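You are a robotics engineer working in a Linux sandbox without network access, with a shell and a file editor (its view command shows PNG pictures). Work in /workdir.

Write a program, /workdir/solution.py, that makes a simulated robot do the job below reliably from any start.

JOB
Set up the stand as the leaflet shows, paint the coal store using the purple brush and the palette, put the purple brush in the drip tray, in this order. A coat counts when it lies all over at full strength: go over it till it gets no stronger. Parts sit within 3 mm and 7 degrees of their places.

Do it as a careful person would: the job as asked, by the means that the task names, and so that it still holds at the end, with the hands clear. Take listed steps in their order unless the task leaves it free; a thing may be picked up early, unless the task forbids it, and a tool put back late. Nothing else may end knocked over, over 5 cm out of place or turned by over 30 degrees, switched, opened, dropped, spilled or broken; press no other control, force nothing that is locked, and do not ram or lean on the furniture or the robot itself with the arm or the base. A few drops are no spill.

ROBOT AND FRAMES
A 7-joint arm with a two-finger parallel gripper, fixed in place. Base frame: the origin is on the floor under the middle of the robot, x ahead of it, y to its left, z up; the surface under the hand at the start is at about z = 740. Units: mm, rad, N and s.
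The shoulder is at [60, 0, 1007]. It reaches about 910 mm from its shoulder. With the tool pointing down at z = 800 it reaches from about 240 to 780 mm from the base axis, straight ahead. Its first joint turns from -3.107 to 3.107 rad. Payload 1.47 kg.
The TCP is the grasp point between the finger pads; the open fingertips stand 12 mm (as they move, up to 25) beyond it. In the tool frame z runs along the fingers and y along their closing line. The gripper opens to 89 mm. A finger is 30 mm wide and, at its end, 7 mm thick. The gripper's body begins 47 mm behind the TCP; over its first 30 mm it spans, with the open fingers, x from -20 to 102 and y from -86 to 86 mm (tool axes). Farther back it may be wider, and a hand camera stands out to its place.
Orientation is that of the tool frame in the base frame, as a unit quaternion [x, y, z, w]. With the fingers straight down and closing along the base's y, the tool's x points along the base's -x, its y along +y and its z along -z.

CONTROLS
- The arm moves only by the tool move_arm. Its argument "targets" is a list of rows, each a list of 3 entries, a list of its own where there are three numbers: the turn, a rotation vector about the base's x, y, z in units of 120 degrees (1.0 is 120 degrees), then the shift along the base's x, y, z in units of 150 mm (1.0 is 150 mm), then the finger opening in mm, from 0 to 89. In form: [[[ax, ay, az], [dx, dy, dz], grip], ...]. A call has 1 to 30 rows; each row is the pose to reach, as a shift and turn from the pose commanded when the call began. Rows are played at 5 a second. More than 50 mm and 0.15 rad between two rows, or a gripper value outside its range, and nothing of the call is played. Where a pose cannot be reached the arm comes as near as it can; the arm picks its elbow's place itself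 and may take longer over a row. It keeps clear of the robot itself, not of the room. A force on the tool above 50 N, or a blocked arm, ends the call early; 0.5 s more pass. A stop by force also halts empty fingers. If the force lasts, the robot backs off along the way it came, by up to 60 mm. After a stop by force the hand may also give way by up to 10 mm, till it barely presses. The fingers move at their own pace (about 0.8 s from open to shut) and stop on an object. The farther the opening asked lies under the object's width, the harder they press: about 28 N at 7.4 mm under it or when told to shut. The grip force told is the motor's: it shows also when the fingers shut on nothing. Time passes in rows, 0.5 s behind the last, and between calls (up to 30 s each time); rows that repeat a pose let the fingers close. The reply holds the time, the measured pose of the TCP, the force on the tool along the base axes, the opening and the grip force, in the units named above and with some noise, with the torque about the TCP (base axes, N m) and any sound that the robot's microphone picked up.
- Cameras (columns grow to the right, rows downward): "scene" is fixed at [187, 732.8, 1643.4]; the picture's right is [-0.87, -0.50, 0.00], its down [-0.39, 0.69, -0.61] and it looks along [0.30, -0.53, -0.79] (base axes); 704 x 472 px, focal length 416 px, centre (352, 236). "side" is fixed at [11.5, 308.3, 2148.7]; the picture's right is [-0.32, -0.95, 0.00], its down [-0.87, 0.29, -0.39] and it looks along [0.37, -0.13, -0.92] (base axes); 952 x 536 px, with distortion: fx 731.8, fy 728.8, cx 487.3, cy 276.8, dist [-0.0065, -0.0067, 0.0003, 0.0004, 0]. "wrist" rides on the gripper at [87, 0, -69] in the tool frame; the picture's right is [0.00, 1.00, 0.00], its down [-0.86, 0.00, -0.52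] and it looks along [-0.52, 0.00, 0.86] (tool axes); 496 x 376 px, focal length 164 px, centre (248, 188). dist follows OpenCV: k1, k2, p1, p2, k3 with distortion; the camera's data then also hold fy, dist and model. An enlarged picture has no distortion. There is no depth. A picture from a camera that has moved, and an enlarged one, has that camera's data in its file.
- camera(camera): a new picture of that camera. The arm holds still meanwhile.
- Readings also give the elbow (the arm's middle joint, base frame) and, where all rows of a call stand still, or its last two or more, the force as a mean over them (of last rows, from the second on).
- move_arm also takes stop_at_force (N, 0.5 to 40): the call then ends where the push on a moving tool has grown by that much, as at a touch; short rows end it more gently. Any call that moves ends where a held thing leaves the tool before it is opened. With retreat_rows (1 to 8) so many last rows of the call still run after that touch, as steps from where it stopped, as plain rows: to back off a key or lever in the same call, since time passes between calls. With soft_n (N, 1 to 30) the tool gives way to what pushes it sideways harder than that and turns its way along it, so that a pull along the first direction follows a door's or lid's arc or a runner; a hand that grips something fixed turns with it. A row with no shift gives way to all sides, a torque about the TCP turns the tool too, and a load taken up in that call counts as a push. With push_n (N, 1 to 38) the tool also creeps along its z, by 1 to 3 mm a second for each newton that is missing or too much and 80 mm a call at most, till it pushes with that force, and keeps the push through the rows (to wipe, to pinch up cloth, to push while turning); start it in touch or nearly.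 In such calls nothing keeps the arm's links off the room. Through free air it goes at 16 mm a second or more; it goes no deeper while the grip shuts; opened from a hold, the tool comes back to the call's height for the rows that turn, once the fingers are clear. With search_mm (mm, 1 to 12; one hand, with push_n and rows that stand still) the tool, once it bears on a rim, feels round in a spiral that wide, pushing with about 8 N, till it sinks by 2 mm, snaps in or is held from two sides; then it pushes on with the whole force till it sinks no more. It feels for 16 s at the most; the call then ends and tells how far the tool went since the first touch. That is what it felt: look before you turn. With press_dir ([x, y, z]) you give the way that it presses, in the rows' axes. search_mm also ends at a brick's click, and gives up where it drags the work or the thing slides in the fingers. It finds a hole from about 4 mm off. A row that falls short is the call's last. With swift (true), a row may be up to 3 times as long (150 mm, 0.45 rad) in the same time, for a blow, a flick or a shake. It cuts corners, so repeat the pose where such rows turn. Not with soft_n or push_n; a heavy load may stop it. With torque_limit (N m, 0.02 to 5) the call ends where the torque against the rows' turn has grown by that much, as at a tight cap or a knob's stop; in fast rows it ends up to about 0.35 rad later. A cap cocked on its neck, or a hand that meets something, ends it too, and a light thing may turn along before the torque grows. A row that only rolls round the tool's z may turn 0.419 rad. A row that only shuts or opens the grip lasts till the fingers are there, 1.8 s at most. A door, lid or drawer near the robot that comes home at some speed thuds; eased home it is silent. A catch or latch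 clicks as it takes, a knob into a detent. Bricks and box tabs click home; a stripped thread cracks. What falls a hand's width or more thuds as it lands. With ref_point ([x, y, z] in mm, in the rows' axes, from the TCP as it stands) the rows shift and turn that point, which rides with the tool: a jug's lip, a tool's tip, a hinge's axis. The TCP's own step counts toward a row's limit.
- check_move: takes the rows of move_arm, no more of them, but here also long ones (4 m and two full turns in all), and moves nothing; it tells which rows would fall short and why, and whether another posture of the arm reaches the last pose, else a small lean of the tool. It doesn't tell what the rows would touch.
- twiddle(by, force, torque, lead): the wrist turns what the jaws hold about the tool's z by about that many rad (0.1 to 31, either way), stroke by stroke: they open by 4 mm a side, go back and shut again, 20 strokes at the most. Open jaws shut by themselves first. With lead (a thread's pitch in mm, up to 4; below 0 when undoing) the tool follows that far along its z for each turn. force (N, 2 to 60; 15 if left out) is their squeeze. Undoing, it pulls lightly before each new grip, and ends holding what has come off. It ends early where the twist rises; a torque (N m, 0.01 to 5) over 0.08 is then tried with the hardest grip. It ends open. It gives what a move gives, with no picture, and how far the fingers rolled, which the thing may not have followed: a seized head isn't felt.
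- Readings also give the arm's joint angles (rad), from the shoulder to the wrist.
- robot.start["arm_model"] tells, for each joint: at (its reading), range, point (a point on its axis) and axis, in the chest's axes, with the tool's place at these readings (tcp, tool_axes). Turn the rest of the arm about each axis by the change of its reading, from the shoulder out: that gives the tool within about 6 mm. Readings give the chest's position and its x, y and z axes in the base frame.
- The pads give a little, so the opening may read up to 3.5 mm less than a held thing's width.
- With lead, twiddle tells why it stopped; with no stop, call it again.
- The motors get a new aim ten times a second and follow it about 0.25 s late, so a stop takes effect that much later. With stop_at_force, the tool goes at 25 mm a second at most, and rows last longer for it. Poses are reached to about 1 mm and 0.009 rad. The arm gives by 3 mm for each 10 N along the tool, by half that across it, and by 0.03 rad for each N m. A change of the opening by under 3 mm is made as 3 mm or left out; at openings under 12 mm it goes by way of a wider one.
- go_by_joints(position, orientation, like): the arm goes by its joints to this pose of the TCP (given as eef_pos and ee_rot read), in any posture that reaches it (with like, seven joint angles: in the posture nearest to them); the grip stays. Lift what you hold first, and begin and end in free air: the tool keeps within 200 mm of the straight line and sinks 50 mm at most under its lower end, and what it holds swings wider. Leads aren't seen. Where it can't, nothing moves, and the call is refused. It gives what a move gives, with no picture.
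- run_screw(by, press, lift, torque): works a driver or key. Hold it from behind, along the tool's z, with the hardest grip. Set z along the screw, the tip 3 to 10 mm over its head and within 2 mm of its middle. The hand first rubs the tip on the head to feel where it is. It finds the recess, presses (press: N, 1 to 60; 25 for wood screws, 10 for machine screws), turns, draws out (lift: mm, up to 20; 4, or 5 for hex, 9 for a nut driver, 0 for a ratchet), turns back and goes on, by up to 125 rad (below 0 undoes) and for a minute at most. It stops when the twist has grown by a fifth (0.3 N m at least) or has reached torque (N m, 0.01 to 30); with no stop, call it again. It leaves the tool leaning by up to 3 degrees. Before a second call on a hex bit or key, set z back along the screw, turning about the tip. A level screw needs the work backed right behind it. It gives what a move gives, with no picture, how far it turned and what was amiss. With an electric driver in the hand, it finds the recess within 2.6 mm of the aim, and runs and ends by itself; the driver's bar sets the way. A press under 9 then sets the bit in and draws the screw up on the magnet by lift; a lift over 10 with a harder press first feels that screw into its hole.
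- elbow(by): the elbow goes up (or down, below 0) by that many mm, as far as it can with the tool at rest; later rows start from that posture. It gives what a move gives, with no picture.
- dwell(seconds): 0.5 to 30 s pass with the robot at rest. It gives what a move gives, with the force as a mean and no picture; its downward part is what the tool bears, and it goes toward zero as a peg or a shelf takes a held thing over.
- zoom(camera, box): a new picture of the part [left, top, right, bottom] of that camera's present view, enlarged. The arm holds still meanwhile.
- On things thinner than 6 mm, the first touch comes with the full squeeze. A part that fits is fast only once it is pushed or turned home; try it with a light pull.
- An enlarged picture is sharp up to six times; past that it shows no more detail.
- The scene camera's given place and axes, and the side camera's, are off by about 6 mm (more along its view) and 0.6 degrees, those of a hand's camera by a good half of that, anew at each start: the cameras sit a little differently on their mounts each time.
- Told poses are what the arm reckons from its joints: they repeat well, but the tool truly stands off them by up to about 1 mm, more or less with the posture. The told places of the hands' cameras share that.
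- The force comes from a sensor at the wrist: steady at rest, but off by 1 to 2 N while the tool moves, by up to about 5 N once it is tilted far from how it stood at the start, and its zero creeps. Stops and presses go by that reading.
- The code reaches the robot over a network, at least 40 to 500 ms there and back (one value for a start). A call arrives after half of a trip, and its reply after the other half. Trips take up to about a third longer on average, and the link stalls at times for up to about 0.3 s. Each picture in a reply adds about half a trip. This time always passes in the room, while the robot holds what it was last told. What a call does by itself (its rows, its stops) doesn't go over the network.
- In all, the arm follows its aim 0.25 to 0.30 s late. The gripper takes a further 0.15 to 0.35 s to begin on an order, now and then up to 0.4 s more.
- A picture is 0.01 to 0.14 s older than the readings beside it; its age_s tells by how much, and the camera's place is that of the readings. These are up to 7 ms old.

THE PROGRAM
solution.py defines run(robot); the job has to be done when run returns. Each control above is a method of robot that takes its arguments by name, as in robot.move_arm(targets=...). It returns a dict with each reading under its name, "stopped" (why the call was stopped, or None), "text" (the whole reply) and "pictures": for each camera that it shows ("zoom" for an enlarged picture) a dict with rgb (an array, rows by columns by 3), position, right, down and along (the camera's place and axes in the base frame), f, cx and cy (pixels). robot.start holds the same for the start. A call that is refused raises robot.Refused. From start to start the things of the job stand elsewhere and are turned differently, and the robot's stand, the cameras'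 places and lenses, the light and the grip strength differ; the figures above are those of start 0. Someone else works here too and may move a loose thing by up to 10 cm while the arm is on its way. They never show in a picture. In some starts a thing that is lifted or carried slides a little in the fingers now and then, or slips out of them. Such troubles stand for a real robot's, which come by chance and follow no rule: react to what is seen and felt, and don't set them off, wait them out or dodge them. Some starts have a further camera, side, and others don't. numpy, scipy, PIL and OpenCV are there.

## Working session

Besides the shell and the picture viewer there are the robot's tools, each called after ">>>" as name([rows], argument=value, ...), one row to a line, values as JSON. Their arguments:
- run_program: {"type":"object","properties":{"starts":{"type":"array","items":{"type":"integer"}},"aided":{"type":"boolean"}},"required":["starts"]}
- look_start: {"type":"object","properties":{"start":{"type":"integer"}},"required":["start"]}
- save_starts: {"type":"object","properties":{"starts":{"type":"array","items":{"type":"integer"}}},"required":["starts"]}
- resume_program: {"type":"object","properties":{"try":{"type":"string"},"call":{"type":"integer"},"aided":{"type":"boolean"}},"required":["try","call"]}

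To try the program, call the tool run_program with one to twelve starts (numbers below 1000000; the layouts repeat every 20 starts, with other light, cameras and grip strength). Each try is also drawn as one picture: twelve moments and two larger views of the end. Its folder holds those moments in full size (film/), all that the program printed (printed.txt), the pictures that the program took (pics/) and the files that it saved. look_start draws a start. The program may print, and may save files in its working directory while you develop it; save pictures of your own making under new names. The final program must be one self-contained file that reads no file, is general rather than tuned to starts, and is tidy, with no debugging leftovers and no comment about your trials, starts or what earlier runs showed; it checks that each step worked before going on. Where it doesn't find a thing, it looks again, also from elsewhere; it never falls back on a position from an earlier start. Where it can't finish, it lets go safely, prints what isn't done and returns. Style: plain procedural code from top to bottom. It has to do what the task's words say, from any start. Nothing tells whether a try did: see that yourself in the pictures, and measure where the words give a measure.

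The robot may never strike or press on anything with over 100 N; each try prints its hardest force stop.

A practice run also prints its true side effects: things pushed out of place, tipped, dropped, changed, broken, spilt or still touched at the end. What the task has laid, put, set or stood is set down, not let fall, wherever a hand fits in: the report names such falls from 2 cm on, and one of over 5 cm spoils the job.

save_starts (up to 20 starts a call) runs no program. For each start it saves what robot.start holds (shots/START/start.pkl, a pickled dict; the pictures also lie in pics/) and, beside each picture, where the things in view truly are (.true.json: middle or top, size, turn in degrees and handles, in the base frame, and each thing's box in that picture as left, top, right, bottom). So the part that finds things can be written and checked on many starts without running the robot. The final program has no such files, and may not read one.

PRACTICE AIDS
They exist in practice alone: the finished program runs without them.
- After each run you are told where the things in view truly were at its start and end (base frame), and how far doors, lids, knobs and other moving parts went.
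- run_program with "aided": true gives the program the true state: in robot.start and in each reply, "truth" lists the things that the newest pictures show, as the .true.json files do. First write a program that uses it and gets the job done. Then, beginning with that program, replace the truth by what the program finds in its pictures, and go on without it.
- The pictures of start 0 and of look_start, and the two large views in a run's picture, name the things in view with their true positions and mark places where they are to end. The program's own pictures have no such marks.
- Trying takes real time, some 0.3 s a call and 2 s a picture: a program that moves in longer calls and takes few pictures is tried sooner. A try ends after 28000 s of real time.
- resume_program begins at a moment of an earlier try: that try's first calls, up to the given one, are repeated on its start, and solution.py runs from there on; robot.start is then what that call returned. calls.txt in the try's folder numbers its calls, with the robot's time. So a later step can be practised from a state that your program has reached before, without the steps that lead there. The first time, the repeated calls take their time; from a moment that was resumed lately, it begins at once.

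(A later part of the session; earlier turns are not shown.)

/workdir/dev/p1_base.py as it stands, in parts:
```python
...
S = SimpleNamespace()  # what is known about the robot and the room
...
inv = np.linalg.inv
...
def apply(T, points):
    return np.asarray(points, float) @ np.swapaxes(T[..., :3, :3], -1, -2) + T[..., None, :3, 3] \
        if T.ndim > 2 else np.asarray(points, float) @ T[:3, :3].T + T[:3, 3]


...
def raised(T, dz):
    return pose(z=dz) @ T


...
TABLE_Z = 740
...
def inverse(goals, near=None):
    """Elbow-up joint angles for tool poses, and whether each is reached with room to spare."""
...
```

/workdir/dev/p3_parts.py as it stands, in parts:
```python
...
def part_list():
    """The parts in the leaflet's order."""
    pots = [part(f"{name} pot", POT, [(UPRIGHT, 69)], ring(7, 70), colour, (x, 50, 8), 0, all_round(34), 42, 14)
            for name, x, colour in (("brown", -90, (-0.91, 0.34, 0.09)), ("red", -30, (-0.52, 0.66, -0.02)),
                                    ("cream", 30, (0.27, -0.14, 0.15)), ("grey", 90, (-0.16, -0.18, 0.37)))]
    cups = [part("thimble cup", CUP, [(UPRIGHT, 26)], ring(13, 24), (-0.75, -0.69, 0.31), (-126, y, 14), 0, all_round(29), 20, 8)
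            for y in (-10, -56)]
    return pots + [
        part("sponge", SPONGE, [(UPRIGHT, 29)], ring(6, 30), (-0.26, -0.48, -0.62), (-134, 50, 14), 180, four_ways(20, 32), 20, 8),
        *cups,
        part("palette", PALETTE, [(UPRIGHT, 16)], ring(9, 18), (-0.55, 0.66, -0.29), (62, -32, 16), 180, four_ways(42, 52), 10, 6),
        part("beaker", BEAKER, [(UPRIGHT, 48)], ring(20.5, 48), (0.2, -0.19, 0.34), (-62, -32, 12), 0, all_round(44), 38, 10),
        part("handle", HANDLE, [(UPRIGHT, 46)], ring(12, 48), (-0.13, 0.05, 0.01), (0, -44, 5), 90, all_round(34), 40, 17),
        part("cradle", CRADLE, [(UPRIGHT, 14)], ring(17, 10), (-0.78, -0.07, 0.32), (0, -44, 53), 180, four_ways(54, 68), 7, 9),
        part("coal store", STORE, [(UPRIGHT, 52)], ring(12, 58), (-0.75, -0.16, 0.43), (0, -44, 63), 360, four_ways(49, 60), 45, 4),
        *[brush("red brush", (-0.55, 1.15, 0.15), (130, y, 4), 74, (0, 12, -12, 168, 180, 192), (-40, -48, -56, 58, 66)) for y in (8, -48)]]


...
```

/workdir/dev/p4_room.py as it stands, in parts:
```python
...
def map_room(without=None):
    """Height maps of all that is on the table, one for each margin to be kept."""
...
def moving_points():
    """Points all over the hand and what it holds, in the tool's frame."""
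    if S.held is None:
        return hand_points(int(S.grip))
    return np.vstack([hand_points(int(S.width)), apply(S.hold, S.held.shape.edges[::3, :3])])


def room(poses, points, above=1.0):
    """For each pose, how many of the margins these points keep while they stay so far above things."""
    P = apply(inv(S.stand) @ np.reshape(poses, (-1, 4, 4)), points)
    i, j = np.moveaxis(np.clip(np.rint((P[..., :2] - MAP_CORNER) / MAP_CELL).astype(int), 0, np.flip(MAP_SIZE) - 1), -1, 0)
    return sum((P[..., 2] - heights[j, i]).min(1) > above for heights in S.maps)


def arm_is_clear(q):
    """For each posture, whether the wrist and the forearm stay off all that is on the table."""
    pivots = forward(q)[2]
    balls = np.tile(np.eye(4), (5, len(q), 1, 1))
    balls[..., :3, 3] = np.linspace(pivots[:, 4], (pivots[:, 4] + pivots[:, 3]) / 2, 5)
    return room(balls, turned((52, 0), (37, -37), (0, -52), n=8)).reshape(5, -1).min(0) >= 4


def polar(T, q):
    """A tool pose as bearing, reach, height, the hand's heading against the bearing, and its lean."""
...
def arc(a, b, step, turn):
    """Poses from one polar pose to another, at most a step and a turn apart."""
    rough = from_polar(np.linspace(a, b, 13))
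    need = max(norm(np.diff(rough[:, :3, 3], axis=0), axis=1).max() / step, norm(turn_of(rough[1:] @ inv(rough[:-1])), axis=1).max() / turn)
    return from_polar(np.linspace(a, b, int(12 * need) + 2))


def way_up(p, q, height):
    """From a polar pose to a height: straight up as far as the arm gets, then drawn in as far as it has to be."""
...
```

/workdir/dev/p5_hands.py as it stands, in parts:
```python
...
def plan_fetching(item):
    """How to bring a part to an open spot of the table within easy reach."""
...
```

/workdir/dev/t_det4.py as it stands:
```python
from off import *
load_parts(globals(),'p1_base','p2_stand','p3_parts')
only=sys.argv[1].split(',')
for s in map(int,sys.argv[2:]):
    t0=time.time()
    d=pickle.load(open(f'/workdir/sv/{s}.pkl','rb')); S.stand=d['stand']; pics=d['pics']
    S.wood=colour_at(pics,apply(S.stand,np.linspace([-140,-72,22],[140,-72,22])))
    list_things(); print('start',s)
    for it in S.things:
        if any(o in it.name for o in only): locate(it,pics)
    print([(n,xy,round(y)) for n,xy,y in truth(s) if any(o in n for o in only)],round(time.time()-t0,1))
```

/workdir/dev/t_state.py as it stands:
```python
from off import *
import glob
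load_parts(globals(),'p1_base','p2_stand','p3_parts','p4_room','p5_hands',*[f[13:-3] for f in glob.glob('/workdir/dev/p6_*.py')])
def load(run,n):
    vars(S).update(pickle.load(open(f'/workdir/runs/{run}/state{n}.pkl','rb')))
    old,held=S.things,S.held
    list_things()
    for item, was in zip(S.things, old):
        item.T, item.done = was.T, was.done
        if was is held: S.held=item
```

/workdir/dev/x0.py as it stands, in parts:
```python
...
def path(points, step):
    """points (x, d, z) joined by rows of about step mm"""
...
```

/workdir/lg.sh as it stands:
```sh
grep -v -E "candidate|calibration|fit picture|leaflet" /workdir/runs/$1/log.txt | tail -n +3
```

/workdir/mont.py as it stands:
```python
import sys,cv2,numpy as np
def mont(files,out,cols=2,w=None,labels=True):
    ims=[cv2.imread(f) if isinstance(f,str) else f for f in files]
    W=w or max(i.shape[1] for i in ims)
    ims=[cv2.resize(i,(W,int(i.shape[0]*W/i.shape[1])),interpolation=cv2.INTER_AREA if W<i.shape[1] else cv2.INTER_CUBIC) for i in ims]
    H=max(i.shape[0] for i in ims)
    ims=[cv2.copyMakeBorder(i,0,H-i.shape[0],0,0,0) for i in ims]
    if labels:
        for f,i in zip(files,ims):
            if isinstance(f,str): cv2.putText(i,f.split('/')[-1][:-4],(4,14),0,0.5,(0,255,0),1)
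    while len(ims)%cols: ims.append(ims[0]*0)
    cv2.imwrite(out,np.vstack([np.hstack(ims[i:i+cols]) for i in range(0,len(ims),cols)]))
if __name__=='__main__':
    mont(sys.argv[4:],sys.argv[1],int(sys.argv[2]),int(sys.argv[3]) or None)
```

```bash
cd /workdir && cat dev/off.py; sed -i 's/STORE, \[(UPRIGHT, 52)\]/STORE, [(UPRIGHT, 50)]/' dev/p3_parts.py && cd dev && nproc && (for s in 0 1 2 3 4 5 6 7 8 9 10 11 12 13 14 15 16 17 18 19; do echo $s; done | xargs -P 4 -I{} sh -c 'python3 t_det4.py store {} > /tmp/det_{}.txt 2>&1'); for s in $(seq 0 19); do cat /tmp/det_$s.txt; done
```

```text
import pickle,sys,time
sys.path.insert(0,'/workdir'); sys.path.insert(0,'/workdir/dev')
import numpy as np,cv2
from mont import mont
import truthlib
def load_parts(g,*names):
    for n in names: exec(compile(open(f'/workdir/dev/{n}.py').read(),n,'exec'),g)
    g['note']=lambda *a: print(*a)
def save(f,rgb): cv2.imwrite(f,np.ascontiguousarray(rgb[...,::-1]))
def truth(s):
    o,R,a=truthlib.stand(s)
    out=[]
    for t in truthlib.things(s):
        c=t.get('centre',t.get('top'))
        out.append((t['name'],R.T@(np.array(c[:2])-o),(t.get('yaw',0)-a+180)%360-180))
    return out
np.set_printoptions(precision=2,suppress=True,linewidth=200)
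def overlay(g,shape,T,pic,size=110,k=2,col=(0,255,0),crop=True):
    im=cv2.resize(pic.rgb,None,fx=k,fy=k,interpolation=cv2.INTER_CUBIC)[...,::-1].copy()
    pts,uv,n=g['seen_edges'](shape,T,pic)
    for u,v in uv: cv2.circle(im,(int(((u+.5)*k-.5)*16),int(((v+.5)*k-.5)*16)),10,col,-1,cv2.LINE_AA,4)
    if not crop: return im
    c=(uv.mean(0) if len(uv) else np.array([248,188]))*k
    return cv2.getRectSubPix(im,(size*k,size*k),(float(c[0]),float(c[1])))
2
start 0
  candidate coal store 0.6317129135131836 [310.31  76.11   0.38] [ 0.    0.   90.52] [-0.79 -0.15  0.43]
  candidate coal store 0.27937328815460205 [329.47  76.44   0.19] [ 0.    0.   90.73] [-0.81 -0.15  0.44]
  candidate coal store 0.21565144540235304 [193.09  -8.53   0.09] [ 0.    0.   67.06] [-0.82 -0.07  0.32]
[('coal store', array([311.,  76.]), 90)] 9.5
start 1
  candidate coal store 0.7514135241508484 [310.41 -97.13   0.07] [ 0.    0.   83.54] [-0.72 -0.18  0.43]
  candidate coal store 0.3400766541412453 [241.89 162.03  -0.12] [ 0.    0.   24.77] [-0.8  -0.1   0.31]
  candidate coal store 0.31108243802771407 [-194.67  -56.69   -0.26] [ 0.    0.   87.91] [-0.6  -0.12  0.25]
[('coal store', array([311.42, -97.49]), -96)] 8.5
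start 2
  candidate coal store 0.7604455351829529 [293.96 192.41   0.79] [ 0.    0.   98.43] [-0.77 -0.14  0.46]
  candidate coal store -0.1375149817716283 [234.45 182.65   0.52] [ 0.   0.  99.9] [-1.33  0.21  0.19]
  candidate coal store 0.3219223618507385 [297.43 176.18   0.38] [  0.     0.   100.94] [-0.63 -0.14  0.42]
[('coal store', array([294.45, 192.42]), -82)] 7.9
start 3
  candidate coal store 0.7565836906433105 [292.54  34.93   0.79] [ 0.    0.   19.66] [-0.76 -0.16  0.45]
  candidate coal store 0.3784826099872589 [277.16  30.98  -0.15] [ 0.    0.   15.98] [-0.77 -0.16  0.43]
  candidate coal store -0.36801823457311 [246.58  18.04   0.31] [ 0.    0.   19.22] [-1.76  0.27  0.26]
[('coal store', array([293.75,  34.74]), 20)] 9.4
start 4
  candidate coal store 0.7914623618125916 [208.09  34.75   0.08] [  0.    0.  149.1] [-0.75 -0.17  0.43]
  candidate coal store 0.3209703862667084 [189.75  42.84  -0.06] [  0.     0.   162.34] [-0.77 -0.17  0.43]
  candidate coal store 0.2996983100297206 [-405.38  -99.45    0.23] [ 0.    0.   89.23] [-0.61 -0.12  0.3 ]
[('coal store', array([208.89,  34.74]), -31)] 10.5
start 5
  candidate coal store 0.7965607047080994 [ 268.45 -199.85    0.74] [ 0.    0.   91.07] [-0.71 -0.18  0.42]
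  candidate coal store 0.39612871408462524 [ 285.3  -200.03    0.15] [ 0.    0.   86.64] [-0.71 -0.18  0.41]
  candidate coal store 0.04015648231215596 [-287.95   89.8     0.11] [ 0.    0.   -1.53] [-0.62 -0.51  0.61]
[('coal store', array([ 269.71, -200.02]), -89)] 8.5
start 6
  candidate coal store 0.8005210161209106 [184.01  93.96   0.54] [ 0.    0.   16.83] [-0.77 -0.17  0.44]
  candidate coal store -0.11700914984612487 [132.08 100.22   0.05] [ 0.    0.   91.08] [-1.51  0.19  0.27]
  candidate coal store 0.29435481614406134 [233.53  97.62  -0.19] [0.   0.   1.68] [-0.25 -0.2   0.42]
[('coal store', array([184.85,  94.13]), 17)] 9.7
start 7
  candidate coal store 0.7147678732872009 [220.07 199.43   0.34] [0.   0.   3.89] [-0.78 -0.16  0.43]
  candidate coal store -0.36029795197741077 [171.41 186.96   0.15] [0.   0.   3.45] [-1.59  0.29  0.15]
  candidate coal store 0.37207943201065063 [205.93 197.53   0.24] [0.   0.   7.76] [-0.79 -0.15  0.43]
[('coal store', array([220.92, 199.49]), 4)] 8.4
start 8
  candidate coal store 0.712888777256012 [258.56 106.96   0.26] [  0.     0.   131.23] [-0.81 -0.14  0.47]
  candidate coal store 0.4432157278060913 [245.43  95.68   0.05] [  0.     0.   130.09] [-0.86 -0.13  0.45]
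  candidate coal store 0.43100979924201965 [231.51 -38.42  -0.23] [  0.     0.   171.92] [-0.61 -0.09  0.33]
[('coal store', array([259., 107.]), 131)] 9.5
start 9
  candidate coal store 0.6602054834365845 [282.42 209.56   0.38] [ 0.    0.   85.87] [-0.7  -0.17  0.44]
  candidate coal store 0.35122033953666687 [298.67 208.45   0.05] [ 0.    0.   85.08] [-0.7  -0.17  0.44]
  candidate coal store 0.33693453669548035 [259.44  -1.44  -0.8 ] [ 0.    0.   69.06] [-0.55 -0.12  0.34]
[('coal store', array([283., 210.]), 86)] 9.3
start 10
  candidate coal store 0.7103813290596008 [204.35  75.42   0.3 ] [  0.     0.   175.61] [-0.77 -0.16  0.43]
  candidate coal store 0.28885361552238464 [189.91  74.07   0.13] [0.   0.   3.86] [-0.71 -0.16  0.43]
  candidate coal store 0.2937750816345215 [205.38  93.62   0.64] [  0.     0.   175.06] [-0.75 -0.17  0.43]
[('coal store', array([206.,  76.]), 176)] 8.3
start 11
  candidate coal store 0.6373199820518494 [235.25 122.44   0.33] [  0.     0.   152.18] [-0.74 -0.16  0.43]
  candidate coal store 0.3573184311389923 [224.85 114.63   0.37] [ 0.    0.   65.08] [-0.77 -0.15  0.43]
  candidate coal store 0.5827326805617539 [294.3  -25.54  -1.08] [ 0.    0.   46.59] [-0.66 -0.1   0.3 ]
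[('coal store', array([236., 123.]), 152)] 9.8
start 12
  candidate coal store 0.6939442753791809 [283.54 159.51   1.87] [ 0.    0.   68.08] [-0.78 -0.17  0.44]
  candidate coal store 0.35476431250572205 [302.14 -10.58  -0.54] [ 0.    0.   72.41] [-0.61 -0.12  0.33]
  candidate coal store 0.3195303976535797 [268.41 165.96   1.51] [ 0.    0.   69.82] [-0.85 -0.17  0.43]
[('coal store', array([284., 159.]), -112)] 9.0
start 13
  candidate coal store 0.6745899319648743 [317.77  44.52   0.03] [ 0.    0.   12.27] [-0.61 -0.19  0.43]
  candidate coal store 0.4123413860797882 [304.28  42.33  -0.54] [ 0.    0.   12.75] [-0.61 -0.2   0.42]
  candidate coal store -0.21100517684661724 [272.39  38.5   -0.28] [0.   0.   0.08] [-1.48  0.21  0.21]
[('coal store', array([318.5 ,  43.93]), 12)] 9.3
start 14
  candidate coal store 0.6835137605667114 [314.13  87.68  -1.46] [ 0.    0.   86.74] [-0.82 -0.13  0.45]
  candidate coal store 0.21243764195899884 [-401.25  -92.18    0.02] [ 0.    0.   91.84] [-0.64 -0.1   0.3 ]
  candidate coal store -0.08721659346143257 [-36.79 289.42  -0.08] [  0.     0.   141.17] [ 0.18 -0.19  0.4 ]
[('coal store', array([316.,  88.]), 86)] 8.8
start 15
  candidate coal store 0.7926896810531616 [196.57 162.     0.78] [ 0.    0.   10.57] [-0.82 -0.15  0.47]
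  candidate coal store 0.3602217137813568 [207.19 149.16  -0.54] [ 0.    0.   98.98] [-0.8  -0.16  0.45]
  candidate coal store 0.25722282640520105 [213.48  -0.59   0.34] [0.   0.   1.01] [-0.94 -0.06  0.33]
[('coal store', array([197.58, 162.01]), 10)] 9.2
start 16
  candidate coal store 0.7236517071723938 [222.15  82.58   0.13] [  0.     0.   169.02] [-0.78 -0.15  0.43]
  candidate coal store 0.42078208923339844 [204.41  84.44   0.01] [ 0.    0.   -9.25] [-0.77 -0.15  0.42]
  candidate coal store 0.2804956425981994 [303.13  50.69   0.02] [ 0.    0.   20.69] [-0.78 -0.07  0.31]
[('coal store', array([223.,  83.]), 169)] 8.8
start 17
  candidate coal store 0.7195954918861389 [307.31 116.79   0.41] [  0.     0.   129.42] [-0.82 -0.16  0.47]
  candidate coal store 0.2478882521390915 [-405.27  -98.95   -0.07] [ 0.    0.   86.62] [-0.65 -0.11  0.32]
  candidate coal store 0.20128635242605367 [-106.33   99.91    0.02] [ 0.    0.   88.12] [-0.28 -0.21  0.42]
[('coal store', array([308., 117.]), -50)] 8.7
start 18
  candidate coal store 0.7440941333770752 [194.44 104.01   0.09] [ 0.    0.   77.35] [-0.72 -0.18  0.45]
  candidate coal store -0.2444367406881508 [131.12 100.29  -0.04] [ 0.    0.   89.57] [-1.5   0.25  0.19]
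  candidate coal store 0.43143782019615173 [211.39 100.24   0.29] [ 0.    0.   78.09] [-0.74 -0.17  0.44]
[('coal store', array([195.46, 103.32]), -103)] 8.2
start 19
  candidate coal store 0.8059413433074951 [198.17  68.64   0.18] [ 0.    0.   27.74] [-0.68 -0.17  0.43]
  candidate coal store 0.46079221367836 [205.33  55.34   0.09] [ 0.    0.   28.12] [-0.7  -0.16  0.44]
  candidate coal store 0.3473817706108093 [212.6   74.7   -0.22] [ 0.    0.   14.33] [-0.69 -0.17  0.43]
[('coal store', array([198.99,  68.68]), 28)] 7.9
```

View /workdir/start0/pics/000_scene.png

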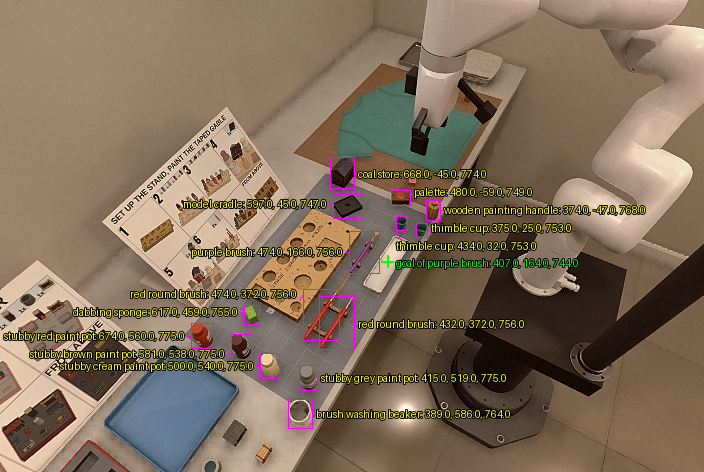

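```bash
cd /workdir && grep -H -E "TROUBLE|GAVE" runs/01[7-9]*/log.txt runs/02*/log.txt | grep -v "coal store" | cut -c1-170; cat dev/truthlib.py | head -40; python3 - <<'E'
import json
print(json.dumps(json.load(open('/workdir/shots/0/pics/000_scene.true.json'))[:3] if isinstance(json.load(open('/workdir/shots/0/pics/000_scene.true.json')),list) else json.load(open('/workdir/shots/0/pics/000_scene.true.json')))[:1500])
E
```

```text
runs/017_start0/log.txt:[495.9] TROUBLE the red brush is not seen in the fingers
runs/017_start0/log.txt:[558.8] TROUBLE the red brush is not seen in the fingers
runs/017_start0/log.txt:[622.2] TROUBLE the red brush is not seen in the fingers
runs/017_start0/log.txt:[685.9] TROUBLE the red brush is not seen in the fingers
runs/017_start0/log.txt:[751.5] TROUBLE the red brush is not seen in the fingers
runs/017_start0/log.txt:[768.5] GAVE UP the red brush is not seen in the fingers
runs/017_start15/log.txt:[235.7] TROUBLE the sponge is not where it was
runs/017_start15/log.txt:[520.1] TROUBLE the handle is not seen in the fingers
runs/017_start15/log.txt:[563.7] TROUBLE the handle was not found
runs/017_start15/log.txt:[601.2] TROUBLE the handle was not found
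runs/017_start15/log.txt:[636.9] TROUBLE the handle was not found
runs/017_start15/log.txt:[671.5] TROUBLE the handle was not found
runs/017_start15/log.txt:[677.2] GAVE UP the handle was not found
runs/024_start1/log.txt:[757.2] TROUBLE the taped gable is not at the front
runs/024_start11/log.txt:[152.2] TROUBLE the hand met something
runs/024_start11/log.txt:[169.5] TROUBLE the hand met something
runs/024_start11/log.txt:[186.8] TROUBLE the hand met something
runs/024_start11/log.txt:[204.6] TROUBLE the hand met something
runs/024_start11/log.txt:[222.5] TROUBLE the hand met something
runs/024_start11/log.txt:[226.5] GAVE UP the hand met something
runs/024_start15/log.txt:[106.6] TROUBLE the brown pot slipped out of the fingers
runs/024_start15/log.txt:[401.9] TROUBLE the thimble cup does not sit in its place
runs/024_start15/log.txt:[407.8] TROUBLE there is no free way for the hand
runs/024_start15/log.txt:[417.3] TROUBLE there is no free way for the hand
runs/024_start15/log.txt:[426.9] TROUBLE there is no free way for the hand
runs/024_start15/log.txt:[436.1] TROUBLE there is no free way for the hand
runs/024_start15/log.txt:[442.5] GAVE UP there is no free way for the hand
runs/024_start18/log.txt:[494.2] TROUBLE the cradle slipped out of the fingers
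runs/024_start18/log.txt:[605.5] TROUBLE the taped gable is not at the front
runs/024_start3/log.txt:[869.0] TROUBLE the taped gable is not at the front
runs/024_start5/log.txt:[339.9] TROUBLE the thimble cup does not sit in its place
runs/024_start5/log.txt:[388.9] TROUBLE the palette slipped out of the fingers
runs/024_start5/log.txt:[468.0] TROUBLE the beaker slipped out of the fingers
runs/024_start5/log.txt:[494.5] TROUBLE the beaker was not found
runs/024_start5/log.txt:[524.6] TROUBLE the beaker was not found
runs/024_start5/log.txt:[556.6] TROUBLE the beaker was not found
runs/024_start5/log.txt:[587.8] TROUBLE the beaker was not found
runs/024_start5/log.txt:[593.0] GAVE UP the beaker was not found
runs/025_start1/log.txt:[496.5] TROUBLE the cradle slipped out of the fingers
runs/025_start11/log.txt:[242.6] TROUBLE there is no free way for the hand
runs/025_start11/log.txt:[327.2] TROUBLE there is no free way for the hand
runs/025_start11/log.txt:[412.9] TROUBLE there is no free way for the hand
runs/025_start11/log.txt:[850.0] TROUBLE the handle is not where it was
runs/025_start15/log.txt:[141.0] TROUBLE the red pot slipped out of the fingers
runs/025_start16/log.txt:[397.0] TROUBLE the palette slipped out of the fingers
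runs/025_start2/log.txt:[498.6] TROUBLE the beaker slipped out of the fingers
runs/025_start7/log.txt:[328.8] TROUBLE the thimble cup slipped out of the fingers
runs/025_start7/log.txt:[375.7] TROUBLE the thimble cup is not where it was
runs/025_start7/log.txt:[422.5] TROUBLE the thimble cup is not where it was
runs/025_start7/log.txt:[469.5] TROUBLE the thimble cup is not where it was
runs/025_start7/log.txt:[516.8] TROUBLE the thimble cup is not where it was
runs/025_start7/log.txt:[520.9] GAVE UP the thimble cup is not where it was
import json,numpy as np
def things(s):
    out={}
    for c in ['scene','side','wrist']:
        try: t=json.load(open(f'/workdir/shots/{s%20}/pics/000_{c}.true.json'))
        except: continue
        for o in t['things']: out[(o['name'],tuple(o.get('centre',o.get('top'))))]=o
    return list(out.values())
def stand(s):
    o=[t for t in things(s) if t['name']=='purple brush'][0]
    a=np.radians(-90 if o['yaw']<10 else -45); R=np.array([[np.cos(a),-np.sin(a)],[np.sin(a),np.cos(a)]])
    return np.array(o['centre'][:2])-R@[100,-118],R,np.degrees(a)
{"time_s": 0.0, "things": [{"name": "stubby brown paint pot", "centre": [581.0, 538.0, 775.0], "size": [34.0, 34.0, 70.0], "yaw": 29.0, "tilt": 0, "foot_top_z": [740.0, 810.0], "box": [231, 334, 251, 359]}, {"name": "stubby red paint pot", "centre": [674.0, 560.0, 775.0], "size": [34.0, 34.0, 70.0], "yaw": 60.0, "tilt": 0, "foot_top_z": [740.0, 810.0], "box": [191, 323, 213, 348]}, {"name": "stubby cream paint pot", "centre": [500.0, 540.0, 775.0], "size": [34.0, 34.0, 70.0], "yaw": 64.0, "tilt": 0, "foot_top_z": [740.0, 810.0], "box": [260, 353, 279, 378]}, {"name": "stubby grey paint pot", "centre": [415.0, 519.0, 775.0], "size": [34.0, 34.0, 70.0], "yaw": -157.0, "tilt": 0, "foot_top_z": [740.0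, 810.0], "box": [299, 365, 317, 390]}, {"name": "thimble cup", "centre": [434.0, 32.0, 753.0], "size": [30.0, 29.0, 26.0], "yaw": -80.0, "tilt": 0, "foot_top_z": [740.0, 766.0], "box": [396, 216, 407, 230]}, {"name": "thimble cup", "centre": [375.0, 25.0, 753.0], "size": [30.0, 29.0, 26.0], "yaw": 15.0, "tilt": 0, "foot_top_z": [740.0, 766.0], "box": [416, 223, 427, 237]}, {"name": "brush washing beaker", "centre": [389.0, 586.0, 764.0], "size": [44.0, 44.0, 48.0], "yaw": -92.0, "tilt": 0, "foot_top_z": [740.0, 788.0], "box": [288, 399, 312, 428]}, {"name": "dabbing sponge", "centre": [617.0, 459.0, 755.0], "size": [20.0, 32.0, 30.0], "yaw": -121.0, "tilt": 0, "foot_top_z": [740.0, 770.0], "box": [244, 305, 259, 324]}, {"name": "wooden painting handle", "centre": [374.0, -47.0, 768.
```

```bash
cd /workdir && sh lg.sh 025_start11 | cut -c1-220 | head -60; ls runs/025_start7 | head -20; tail -5 runs/025_start7/calls.txt
```

```text
[65.4] plan brown pot 1.2 tilt 0.0 at [-0.  0. 42.] width 34 place [-90.  50.   8.] -15.0
[65.4] CHECKPOINT 54 brown pot
[65.4] plan brown pot 1.2 tilt 0.0 at [-0.  0. 42.] width 34 place [-90.  50.   8.] -15.0
[103.3] travel 19 rows, height 112.57 joints [ 0.87  0.87  0.35  1.13 -0.29  1.19  0.17] planned [ 1.08  0.84  0.    1.14 -0.    1.16  0.03]
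[103.3] confirm brown pot 0.72 [-1.1  -0.16 -0.69] [0. 0. 0.]
[105.5] confirm brown pot 0.58 [0.23 0.03 0.26] [0. 0. 0.]
[111.9] gripped 34.1 27.0 [0.1, 0.1, 0.0]
[116.7] travel 15 rows, height 100.6 joints [ 0.58  0.81  0.27  1.25 -0.22  1.1   0.08] planned [ 0.76  0.8  -0.    1.25 -0.    1.09 -0.02]
[116.7] hold 0.83 [0.81 0.81 0.3  0.3  0.35 0.31 0.4 ] [-0.03  0.22 -0.1 ] [-0.05 -0.03 -0.  ] 34.1
[116.7] stand here 0.98 [-0.33  0.39  0.19]
[120.8]   free [0.1, 0.1, -0.4] None
[123.7]   pressed 14.5 [0.2, -0.2, -0.4] [0.14, 0.23, -0.4] None
[126.5]   pressed 0.7 [-0.9, -0.7, 3.9] [-0.34, -0.24, 2.4] None
[126.5] seating [0. 0. 0.] [-0.6  -0.28  0.04] [-0.08  0.15  0.12]
[130.9] seated 0.71 [-0.4   0.    0.18] [ 0.12 -0.04 -0.  ] or 0.71 [-0.62  0.17  0.31] [0.21 0.05 0.  ]
[133.0]       TRUTH stubby brown paint pot [-91.75  50.64  43.7 ] yaw 154.87 tilt 0 foot [748.0, 818.0]
[133.0] plan red pot 12.29 tilt 30.0 at [ 12.   -20.78  44.89] width 34 place [-280. -120.    0.] 80.0
[133.0] plan cream pot 0.71 tilt 0.0 at [-0. -0. 42.] width 34 place [30. 50.  8.] -45.0
[133.0] CHECKPOINT 71 cream pot
[133.0] plan cream pot 0.71 tilt 0.0 at [-0. -0. 42.] width 34 place [30. 50.  8.] -45.0
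[143.5] travel 13 rows, height 122.1 joints [ 0.91  0.75  0.41  1.36 -0.31  1.1   0.06] planned [ 1.2   0.7  -0.    1.38 -0.    1.06 -0.11]
[143.5] confirm cream pot 0.86 [-0.78 -0.04  0.11] [0. 0. 0.]
[145.8] confirm cream pot 0.86 [-0.08 -0.    0.07] [0. 0. 0.]
[152.5] gripped 34.1 27.4 [0.3, 0.1, 0.4]
[158.3] travel 20 rows, height 102.1 joints [ 0.44  0.53  0.2   1.7  -0.13  0.92  0.16] planned [ 0.61  0.53 -0.    1.7  -0.    0.92  0.08]
[158.3] hold 0.84 [0.84 0.84 0.28 0.4  0.4  0.41 0.41] [ 0.03  0.15 -0.11] [-0.01 -0.11 -0.  ] 34.1
[158.3] stand here 1.0 [ 0.   -0.04  0.3 ]
[162.2]   free [0.1, -0.2, -0.1] None
[165.1]   pressed 11.5 [0.2, -0.4, -0.2] [0.24, -0.14, -0.16] None
[168.0]   pressed 4.3 [0.2, -0.3, 3.1] [0.09, -0.32, 1.64] None
[170.9]   pressed 0.0 [-0.2, -0.7, 3.0] [0.08, -0.32, 2.44] None
[170.9] seating [0. 0. 0.] [ 0.61 -0.03 -0.04] [ 0.09 -0.36  0.12]
[174.9] seated 0.81 [ 0.16  0.07 -0.05] [ 0.07  0.14 -0.  ] or 0.8 [ 0.16  0.09 -0.06] [ 0.09  0.16 -0.  ]
[176.9]       TRUTH stubby cream paint pot [29.24 50.37 43.7 ] yaw -87.13 tilt 0 foot [748.0, 818.0]
[176.9] plan red pot 12.27 tilt 30.0 at [ 12.   -20.78  44.89] width 34 place [-300. -160.    0.] 80.0
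[176.9] plan grey pot 1.72 tilt 15.0 at [-0.    0.   43.59] width 34 place [90. 50.  8.] 30.0
[176.9] CHECKPOINT 89 grey pot
[176.9] plan grey pot 1.72 tilt 15.0 at [-0.    0.   43.59] width 34 place [90. 50.  8.] 30.0
[186.8] travel 12 rows, height 124.4 joints [ 0.68  1.01  0.31  0.94 -0.24  0.96 -0.12] planned [ 0.83  0.99  0.01  0.94  0.06  0.95 -0.24]
[186.8] confirm grey pot 0.62 [-0.8  -0.17  0.08] [0. 0. 0.]
[189.0] confirm grey pot 0.63 [-0.03  0.13  0.07] [0. 0. 0.]
[195.5] gripped 33.5 27.7 [0.3, -0.1, 0.6]
[203.5] travel 22 rows, height 163.9 joints [-0.07  0.42  0.55  1.99  0.05  0.67 -1.19] planned [ 0.43  0.37  0.02  1.98  0.36  0.71 -1.39]
[203.5] hold 0.77 [0.78 0.77 0.29 0.34 0.36 0.38 0.41] [-0.05  0.08 -0.04] [-0.02  0.   -0.02] 33.5
[203.5] stand here 0.98 [-0.88 -0.33 -0.05]
[207.7]   free [0.1, -0.2, -0.1] None
[210.6]   pressed 9.7 [0.1, -0.2, 0.1] [0.09, -0.15, -0.03] None
[213.4]   pressed 6.3 [-0.4, -0.3, 3.0] [-0.15, -0.29, 1.11] None
[216.3]   pressed 0.0 [0.3, -0.1, 1.0] [-0.2, -0.11, 2.48] None
[216.3] seating [0. 0. 0.] [-0.23  0.56  0.29] [0.03 0.17 0.29]
[220.3] seated 0.81 [-0.03  0.87  0.07] [-0.07  0.09 -0.  ] or 0.81 [-0.18  1.05  0.17] [ 0.07  0.17 -0.  ]
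[222.2]       TRUTH stubby grey paint pot [88.24 50.23 43.7 ] yaw -14.13 tilt 0 foot [748.0, 818.0]
[222.2] CHECKPOINT 108 red pot
[222.2] plan red pot 10.31 tilt -45.0 at [  6.21 -23.18  44.22] width 34 place [220.  80.   0.] 120.0
[233.7] travel 22 rows, height 126.4 joints [ 0.72  1.11  0.28  0.93 -1.12  0.67 -1.88] planned [ 0.89  1.09 -0.09  0.96 -0.72  0.54 -2.  ]
[233.7] confirm red pot 0.79 [-0.6  -0.43 -0.04] [0. 0. 0.]
[236.0] confirm red pot 0.83 [-0.11  0.13 -0.05] [0. 0. 0.]
[242.6] gripped 33.5 27.1 [-0.2, -0.1, 0.7]
[242.6] TROUBLE there is no free way for the hand
[252.8] travel 5 rows, height 73.4 joints [ 0.74  1.18  0.24  0.9  -1.14  0.62 -1.83] planned [ 0.9   1.16 -0.1   0.93 -0.76  0.5  -1.94]
calls.txt
film
film.png
fit001.pkl
fit001_brown_pot.jpg
fit002.pkl
fit002_brown_pot.jpg
fit003.pkl
fit003_brown_pot.jpg
fit004.pkl
fit004_stand.jpg
fit005.pkl
fit005_brown_pot.jpg
fit006.pkl
fit006_red_pot.jpg
fit007.pkl
fit007_red_pot.jpg
fit008.pkl
fit008_red_pot.jpg
fit009.pkl
331 516.8 s move_arm
332 517.0 s zoom
333 519.0 s move_arm
334 520.9 s move_arm
335 522.9 s move_arm
```

```bash
cd /workdir && sh lg.sh 025_start11 | cut -c1-220 | sed -n 60,95p; cat > dev/t_tr.py <<'E'
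from t_state import *
load('025_start11',108)
it=S.parts[1]
way=plan_fetching(it)
S.tool=it.T@way.grip; S.joints=inverse(S.tool)[0][0]; print(S.joints)
S.joints=np.array([0.74,1.18,0.24,0.9,-1.14,0.62,-1.83])
S.held=it; S.hold=inv(way.grip); T0=it.T; it.T=None; S.width=34; S.grip=26
map_room()
goal=raised(way.place,40)@inv(S.hold)
q=inverse(goal)[0][0]
points=moving_points()
points = np.vstack([points, apply(inv(S.tool) @ raised(S.tool @ S.hold, -15), S.held.shape.edges[::3, :3])])
start, end = polar(S.tool, S.joints), polar(goal, q)
print(start,end,q)
for height, reach in product(np.arange(min(start[2], end[2]), TABLE_Z + 480, 30), (1000, 640, 560)):
    (up, a), (down, b) = way_up(start, S.joints, height), way_up(end, q, height)
    a[1], b[1] = min(a[1], reach), min(b[1], reach)
    stops = start, up, a, b, down, end
    across = np.vstack([arc(p, r, 12, 6) for p, r in zip(stops[1:4], stops[2:5])])
    r=room(across, points, 15)
    postures, ok = inverse(across[::3], np.linspace(S.joints, q, len(across))[::3])
    print(round(height-740),reach,up[1:3],a[1:3],''.join(map(str,r)),''.join(map(str,ok*1)),''.join(map(str,arm_is_clear(postures)*1)))
E
cd dev && python3 t_tr.py
```

```text
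[252.8] travel 5 rows, height 73.4 joints [ 0.74  1.18  0.24  0.9  -1.14  0.62 -1.83] planned [ 0.9   1.16 -0.1   0.93 -0.76  0.5  -1.94]
[296.1] plan red pot 10.32 tilt -45.0 at [  6.21 -23.18  44.22] width 34 place [220.  80.   0.] 120.0
[318.3] travel 27 rows, height 116.39 joints [ 0.77  1.1   0.18  0.93 -1.01  0.63 -1.91] planned [ 0.89  1.09 -0.09  0.96 -0.72  0.54 -2.  ]
[318.3] confirm red pot 0.8 [-1.23 -0.68  0.34] [0. 0. 0.]
[320.5] confirm red pot 0.61 [ 0.35 -0.12 -0.33] [0. 0. 0.]
[327.2] gripped 33.3 27.0 [0.3, -0.3, 1.1]
[327.2] TROUBLE there is no free way for the hand
[337.6] travel 7 rows, height 88.1 joints [ 0.78  1.17  0.14  0.9  -1.03  0.59 -1.87] planned [ 0.9   1.16 -0.1   0.93 -0.75  0.5  -1.95]
[381.3] plan red pot 10.32 tilt -45.0 at [  6.21 -23.18  44.22] width 34 place [220.  80.   0.] 120.0
[403.2] travel 28 rows, height 116.67 joints [ 0.75  1.1   0.2   0.94 -1.03  0.63 -1.9 ] planned [ 0.89  1.09 -0.09  0.96 -0.72  0.54 -2.  ]
[403.2] confirm red pot 0.78 [-0.14 -1.25 -0.55] [0. 0. 0.]
[406.2] confirm red pot 0.55 [ 0.11 -0.67  0.24] [0. 0. 0.]
[412.9] gripped 33.3 27.2 [0.3, 0.0, 0.9]
[412.9] TROUBLE there is no free way for the hand
[462.4] plan red pot 13.53 tilt 45.0 at [ 0.   -0.   44.22] width 34 place [-30.  50.   8.] -15.0
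[462.4] plan red pot 6.79 tilt 30.0 at [  6.   -10.39  44.89] width 34 place [-300. -160.    0.] 80.0
[481.8] travel 20 rows, height 117.23 joints [ 0.78  1.2   0.12  0.67 -0.35  0.79  0.46] planned [ 0.82  1.19 -0.02  0.69 -0.19  0.77  0.4 ]
[481.8] confirm red pot 0.84 [-0.45 -0.03 -0.01] [0. 0. 0.]
[484.0] confirm red pot 0.58 [-0.08 -0.06  0.05] [0. 0. 0.]
[490.7] gripped 33.5 27.5 [0.2, 0.2, 1.0]
[496.3] travel 19 rows, height 103.8 joints [ 0.48  0.97  0.82  1.5  -0.41  0.56 -0.68] planned [ 1.05  0.77  0.06  1.48  0.62  0.62 -1.29]
[502.3]   pressed 1.9 [1.0, 0.9, 3.2] [0.48, 0.31, 2.14] None
[505.2]   pressed 0.0 [0.2, 0.5, 3.3] [0.37, 0.42, 2.58] None
[509.2] confirm red pot 0.87 [-0.01  0.78  0.11] [ 0.  0. -0.]
[509.2] plan red pot 1.6 tilt 15.0 at [ 0.   -0.   43.59] width 34 place [-30.  50.   8.] 105.0
[516.3] travel 12 rows, height 118.1 joints [ 0.91  0.83  0.41  1.29 -0.41  0.83  0.27] planned [ 1.19  0.79 -0.    1.3  -0.02  0.79  0.06]
[516.3] confirm red pot 0.74 [ 0.47 -0.49 -0.02] [0. 0. 0.]
[518.6] confirm red pot 0.71 [0.13 0.02 0.03] [0. 0. 0.]
[525.3] gripped 33.5 27.1 [0.2, 0.4, 0.9]
[535.6] travel 30 rows, height 133.4 joints [ 0.15  0.62  0.56  1.72 -0.14  0.73 -0.88] planned [ 0.61  0.55  0.02  1.72  0.3   0.75 -1.15]
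[535.6] hold 0.82 [0.83 0.83 0.35 0.4  0.39 0.38 0.36] [ 0.04 -0.03  0.01] [ 0.05 -0.05  0.06] 33.5
[535.6] stand here 0.98 [ 0.2   0.62 -0.62]
[539.6]   free [0.3, 0.5, 0.0] None
[542.5]   pressed 9.5 [0.2, 0.6, 0.1] [0.34, 0.56, 0.1] None
[545.4]   pressed 6.0 [0.2, 0.5, 0.2] [0.28, 0.59, 0.24] None
[548.2]   pressed 0.2 [0.1, 0.7, 1.5] [0.0, 0.55, 2.3] None
plan red pot 10.312745495602336 tilt -45.00000000000001 at [  6.21 -23.18  44.22] width 34 place [220.  80.   0.] 119.99999999999997
[ 0.89  1.23 -0.12  0.89 -0.77  0.47 -1.91]
[ 45.28 827.1  783.72 149.85  -0.    45.  ] [ 13.5  544.21 823.53 -58.37  -0.    45.  ] [-0.01  0.87  0.02  1.25  0.51  1.62  0.66]
44 1000 [827.1  783.72] [827.1  783.72] 00000000000000000000000000000000000000000000145555 11100000000000011 11111111111111011
44 640 [827.1  783.72] [640.   783.72] 0000000000000000000000000000000000000000000000000000000245555 111111111111000000111 111111111111111101111
44 560 [827.1  783.72] [560.   783.72] 00000000000000000000000000000000000000000000000000000000000000245555 11111111111111110000111 11111111111111111000111
74 1000 [827.1  813.72] [827.1  813.72] 44410000000000000000000000000000000000000000145555 11110000000000011 11111111111111011
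74 640 [827.1  813.72] [640.   813.72] 4310000000000000000000000000000000000000000000000000000245555 111111111111000000111 111111111111111101111
74 560 [827.1  813.72] [560.   813.72] 43100000000000000000000000000000000000000000000000000000000000345555 11111111111111110000111 11111111111111111000111
104 1000 [827.1  843.72] [827.1  843.72] 44420000000000000000011000000000000000000000245555 11110000000000011 11111111111111111
104 640 [827.1  843.72] [640.   843.72] 4445555554300000000000013420000000000000012200000000000355555 111111111111000000111 111111111111111101111
104 560 [827.1  843.72] [560.   843.72] 44445555544000000001445555554430000000000000000000000000000000355555 11111111111111110000111 11111111111111111100111
134 1000 [827.1  873.72] [827.1  873.72] 55543322221112223334444320000000000000000000355555 11110000000000011 11111111111111111
134 640 [827.1  873.72] [640.   873.72] 5555555555554200000002455432000023200001234431000000000455555 111111111111000000111 111111111111111101111
134 560 [827.1  873.72] [560.   873.72] 55555555555542000002455555555432000010000000002344555432100003455555 11111111111111110000111 11111111111111111101111
164 1000 [827.1  903.72] [827.1  903.72] 55555544444444445555555544200000000000000002455555 11100000000000011 11111011111111111
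164 640 [827.1  903.72] [640.   903.72] 5555555555555555555555555555555555555555555554422121124555555 111111111111000000011 111111111111111101111
164 560 [827.1  903.72] [560.   903.72] 55555555555555555555555555555555555555555555555555555554444434555555 11111111111111110000011 11111111111111111101111
194 1000 [827.1  933.72] [827.1  933.72] 55555555555555555555555555443200000000000014555555 11100000000000011 11111011111111111
194 640 [827.1  933.72] [640.   933.72] 5555555555555555555555555555555555555555555555554444445555555 111111111111000000011 111111111111111101111
194 560 [827.1  933.72] [560.   933.72] 55555555555555555555555555555555555555555555555555555555555555555555 11111111111111110000011 11111111111111111101111
224 1000 [827.1  963.72] [827.1  963.72] 55555555555555555555555555555443210000233445555555 11100000000000011 11111011111111111
224 640 [827.1  963.72] [640.   963.72] 5555555555555555555555555555555555555555555555555555555555555 111111111111000000011 111111111111111101111
224 560 [827.1  963.72] [560.   963.72] 55555555555555555555555555555555555555555555555555555555555555555555 11111111111111100000011 11111111111111111101111
254 1000 [827.1  993.72] [827.1  993.72] 55555555555555555555555555555555444444455555555555 11100000000000001 11111011111111111
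254 640 [827.1  993.72] [640.   993.72] 5555555555555555555555555555555555555555555555555555555555555 111111111111000000011 111111111111111101111
254 560 [827.1  993.72] [560.   993.72] 55555555555555555555555555555555555555555555555555555555555555555555 11111111111111100000011 11111111111111101111111
284 1000 [ 827.1  1023.72] [ 827.1  1023.72] 55555555555555555555555555555555555555555555555555 11000000000000001 11111111111111101
284 640 [ 827.1  1023.72] [ 640.   1023.72] 5555555555555555555555555555555555555555555555555555555555555 111111111110000000011 111111111111110111111
284 560 [ 827.1  1023.72] [ 560.   1023.72] 55555555555555555555555555555555555555555555555555555555555555555555 11111111111111100000001 11111111111111111101111
314 1000 [ 827.1  1053.72] [ 827.1  1053.72] 55555555555555555555555555555555555555555555555555 11000000000000001 11111111110110111
314 640 [ 827.1  1053.72] [ 640.   1053.72] 5555555555555555555555555555555555555555555555555555555555555 111111111110000000001 111111111111110111111
314 560 [ 827.1  1053.72] [ 560.   1053.72] 55555555555555555555555555555555555555555555555555555555555555555555 11111111111111100000001 11111111111111110101111
344 1000 [ 827.1  1046.22] [ 797.1  1083.72] 55555555555555555555555555555555555555555555555555555555 1111000000000000011 1111110111101101111
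344 640 [ 827.1  1046.22] [ 640.   1083.72] 5555555555555555555555555555555555555555555555555555555555555555 1111111111100000000111 1111111111111101111111
344 560 [ 827.1  1046.22] [ 560.   1083.72] 55555555555555555555555555555555555555555555555555555555555555555555555 111111111111111000000011 111111111111111101010111
374 1000 [ 827.1  1031.22] [ 797.1  1113.72] 55555555555555555555555555555555555555555555555555555555555 11111000000000000011 11111111111101100111
374 640 [ 827.1  1031.22] [ 640.   1113.72] 555555555555555555555555555555555555555555555555555555555555555555 1111111111100000000011 1111111111111100110111
374 560 [ 827.1  1031.22] [ 560.   1113.72] 555555555555555555555555555555555555555555555555555555555555555555555555 111111111111111000000011 111111111111111100110111
404 1000 [ 827.1  1053.72] [ 767.1  1143.72] 55555555555555555555555555555555555555555555555555555555555555555 1111110000000000001111 1111111111110101001111
404 640 [ 827.1  1053.72] [ 640.   1143.72] 55555555555555555555555555555555555555555555555555555555555555555555555 111111111110000000001111 111111111111110111001111
404 560 [ 827.1  1053.72] [ 560.   1143.72] 55555555555555555555555555555555555555555555555555555555555555555555555555555 11111111111111000000001111 11111111111111110111001111
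434 1000 [ 827.1  1027.47] [ 767.1  1173.72] 5555555555555555555555555555555555555555555555555555555555555555555555555 1111111000000000000011111 1111111111111001100111111
434 640 [ 827.1  1027.47] [ 640.   1173.72] 55555555555555555555555555555555555555555555555555555555555555555555555555555 11111111111000000000011111 11111111111111101100011111
434 560 [ 827.1  1027.47] [ 560.   1173.72] 55555555555555555555555555555555555555555555555555555555555555555555555555555555555 1111111111111110000000011111 1111111111111110001110011111
464 1000 [ 827.1  1046.22] [ 737.1  1203.72] 555555555555555555555555555555555555555555555555555555555555555555555555555 1111111100000000000011111 1111111111111001100111111
464 640 [ 827.1  1046.22] [ 640.   1203.72] 55555555555555555555555555555555555555555555555555555555555555555555555555555555 111111111111000000000111111 111111111111000011100111111
464 560 [ 827.1  1046.22] [ 560.   1203.72] 5555555555555555555555555555555555555555555555555555555555555555555555555555555555555 11111111111111000000000111111 11111111111111100011101111111
```

```bash
cd /workdir && cat mont.py; ls runs/025_start16/*.jpg | wc -l; ls runs/025_start16/*.jpg | sed 's/.*\///' | tr '\n' ' '; python3 - <<'E'
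import pickle,glob,cv2,numpy as np,sys
sys.path.insert(0,'/workdir')
from types import SimpleNamespace
seen=set(); ims=[]
for f in sorted(glob.glob('/workdir/runs/025_start16/fit*.pkl')):
    d=pickle.load(open(f,'rb'))
    if d['name'] in seen or d['name']=='stand': continue
    seen.add(d['name']); ims.append(cv2.resize(d['pic'].rgb[...,::-1],(300,228)))
while len(ims)%5: ims.append(ims[0]*0)
cv2.imwrite('/workdir/tmp_m.png',np.vstack([np.hstack(ims[i:i+5]) for i in range(0,len(ims),5)]))
E
```

```text
import sys,cv2,numpy as np
def mont(files,out,cols=2,w=None,labels=True):
    ims=[cv2.imread(f) if isinstance(f,str) else f for f in files]
    W=w or max(i.shape[1] for i in ims)
    ims=[cv2.resize(i,(W,int(i.shape[0]*W/i.shape[1])),interpolation=cv2.INTER_AREA if W<i.shape[1] else cv2.INTER_CUBIC) for i in ims]
    H=max(i.shape[0] for i in ims)
    ims=[cv2.copyMakeBorder(i,0,H-i.shape[0],0,0,0) for i in ims]
    if labels:
        for f,i in zip(files,ims):
            if isinstance(f,str): cv2.putText(i,f.split('/')[-1][:-4],(4,14),0,0.5,(0,255,0),1)
    while len(ims)%cols: ims.append(ims[0]*0)
    cv2.imwrite(out,np.vstack([np.hstack(ims[i:i+cols]) for i in range(0,len(ims),cols)]))
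if __name__=='__main__':
    mont(sys.argv[4:],sys.argv[1],int(sys.argv[2]),int(sys.argv[3]) or None)
103
fit001_brown_pot.jpg fit002_brown_pot.jpg fit003_brown_pot.jpg fit004_stand.jpg fit005_brown_pot.jpg fit006_red_pot.jpg fit007_red_pot.jpg fit008_red_pot.jpg fit009_stand.jpg fit010_red_pot.jpg fit011_cream_pot.jpg fit012_cream_pot.jpg fit013_cream_pot.jpg fit014_stand.jpg fit015_cream_pot.jpg fit016_grey_pot.jpg fit017_grey_pot.jpg fit018_grey_pot.jpg fit019_stand.jpg fit020_grey_pot.jpg fit021_sponge.jpg fit022_sponge.jpg fit023_sponge.jpg fit024_stand.jpg fit025_sponge.jpg fit026_thimble_cup.jpg fit027_thimble_cup.jpg fit028_thimble_cup.jpg fit029_stand.jpg fit030_thimble_cup.jpg fit031_thimble_cup.jpg fit032_thimble_cup.jpg fit033_thimble_cup.jpg fit034_stand.jpg fit035_thimble_cup.jpg fit036_palette.jpg fit037_palette.jpg fit038_palette.jpg fit039_palette.jpg fit040_palette.jpg fit041_stand.jpg fit042_palette.jpg fit043_beaker.jpg fit044_beaker.jpg fit045_beaker.jpg fit046_stand.jpg fit047_beaker.jpg fit048_handle.jpg fit049_handle.jpg fit050_handle.jpg fit051_stand.jpg fit052_handle.jpg fit053_cradle.jpg fit054_cradle.jpg fit055_cradle.jpg fit056_cradle.jpg fit057_coal_store.jpg fit058_coal_store.jpg fit059_coal_store.jpg fit060_coal_store.jpg fit061_coal_store.jpg fit062_coal_store.jpg fit063_coal_store.jpg fit064_red_brush.jpg fit065_red_brush.jpg fit066_red_brush.jpg fit067_stand.jpg fit068_red_brush.jpg fit069_red_brush.jpg fit070_red_brush.jpg fit071_red_brush.jpg fit072_stand.jpg fit073_red_brush.jpg fit074_purple_brush.jpg fit075_purple_brush.jpg fit076_purple_brush.jpg fit078_purple_brush.jpg fit079_purple_brush.jpg fit080_purple_brush.jpg fit081_purple_brush.jpg fit082_purple_brush.jpg fit083_purple_brush.jpg fit084_purple_brush.jpg fit085_purple_brush.jpg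 fit087_purple_brush.jpg fit088_purple_brush.jpg fit089_purple_brush.jpg fit090_purple_brush.jpg fit091_purple_brush.jpg fit092_purple_brush.jpg fit093_purple_brush.jpg fit094_purple_brush.jpg fit096_purple_brush.jpg fit097_purple_brush.jpg fit098_purple_brush.jpg fit099_purple_brush.jpg fit100_purple_brush.jpg fit101_purple_brush.jpg fit102_purple_brush.jpg fit103_purple_brush.jpg fit105_purple_brush.jpg fit106_drip_tray.jpg fit107_purple_brush.jpg 
```

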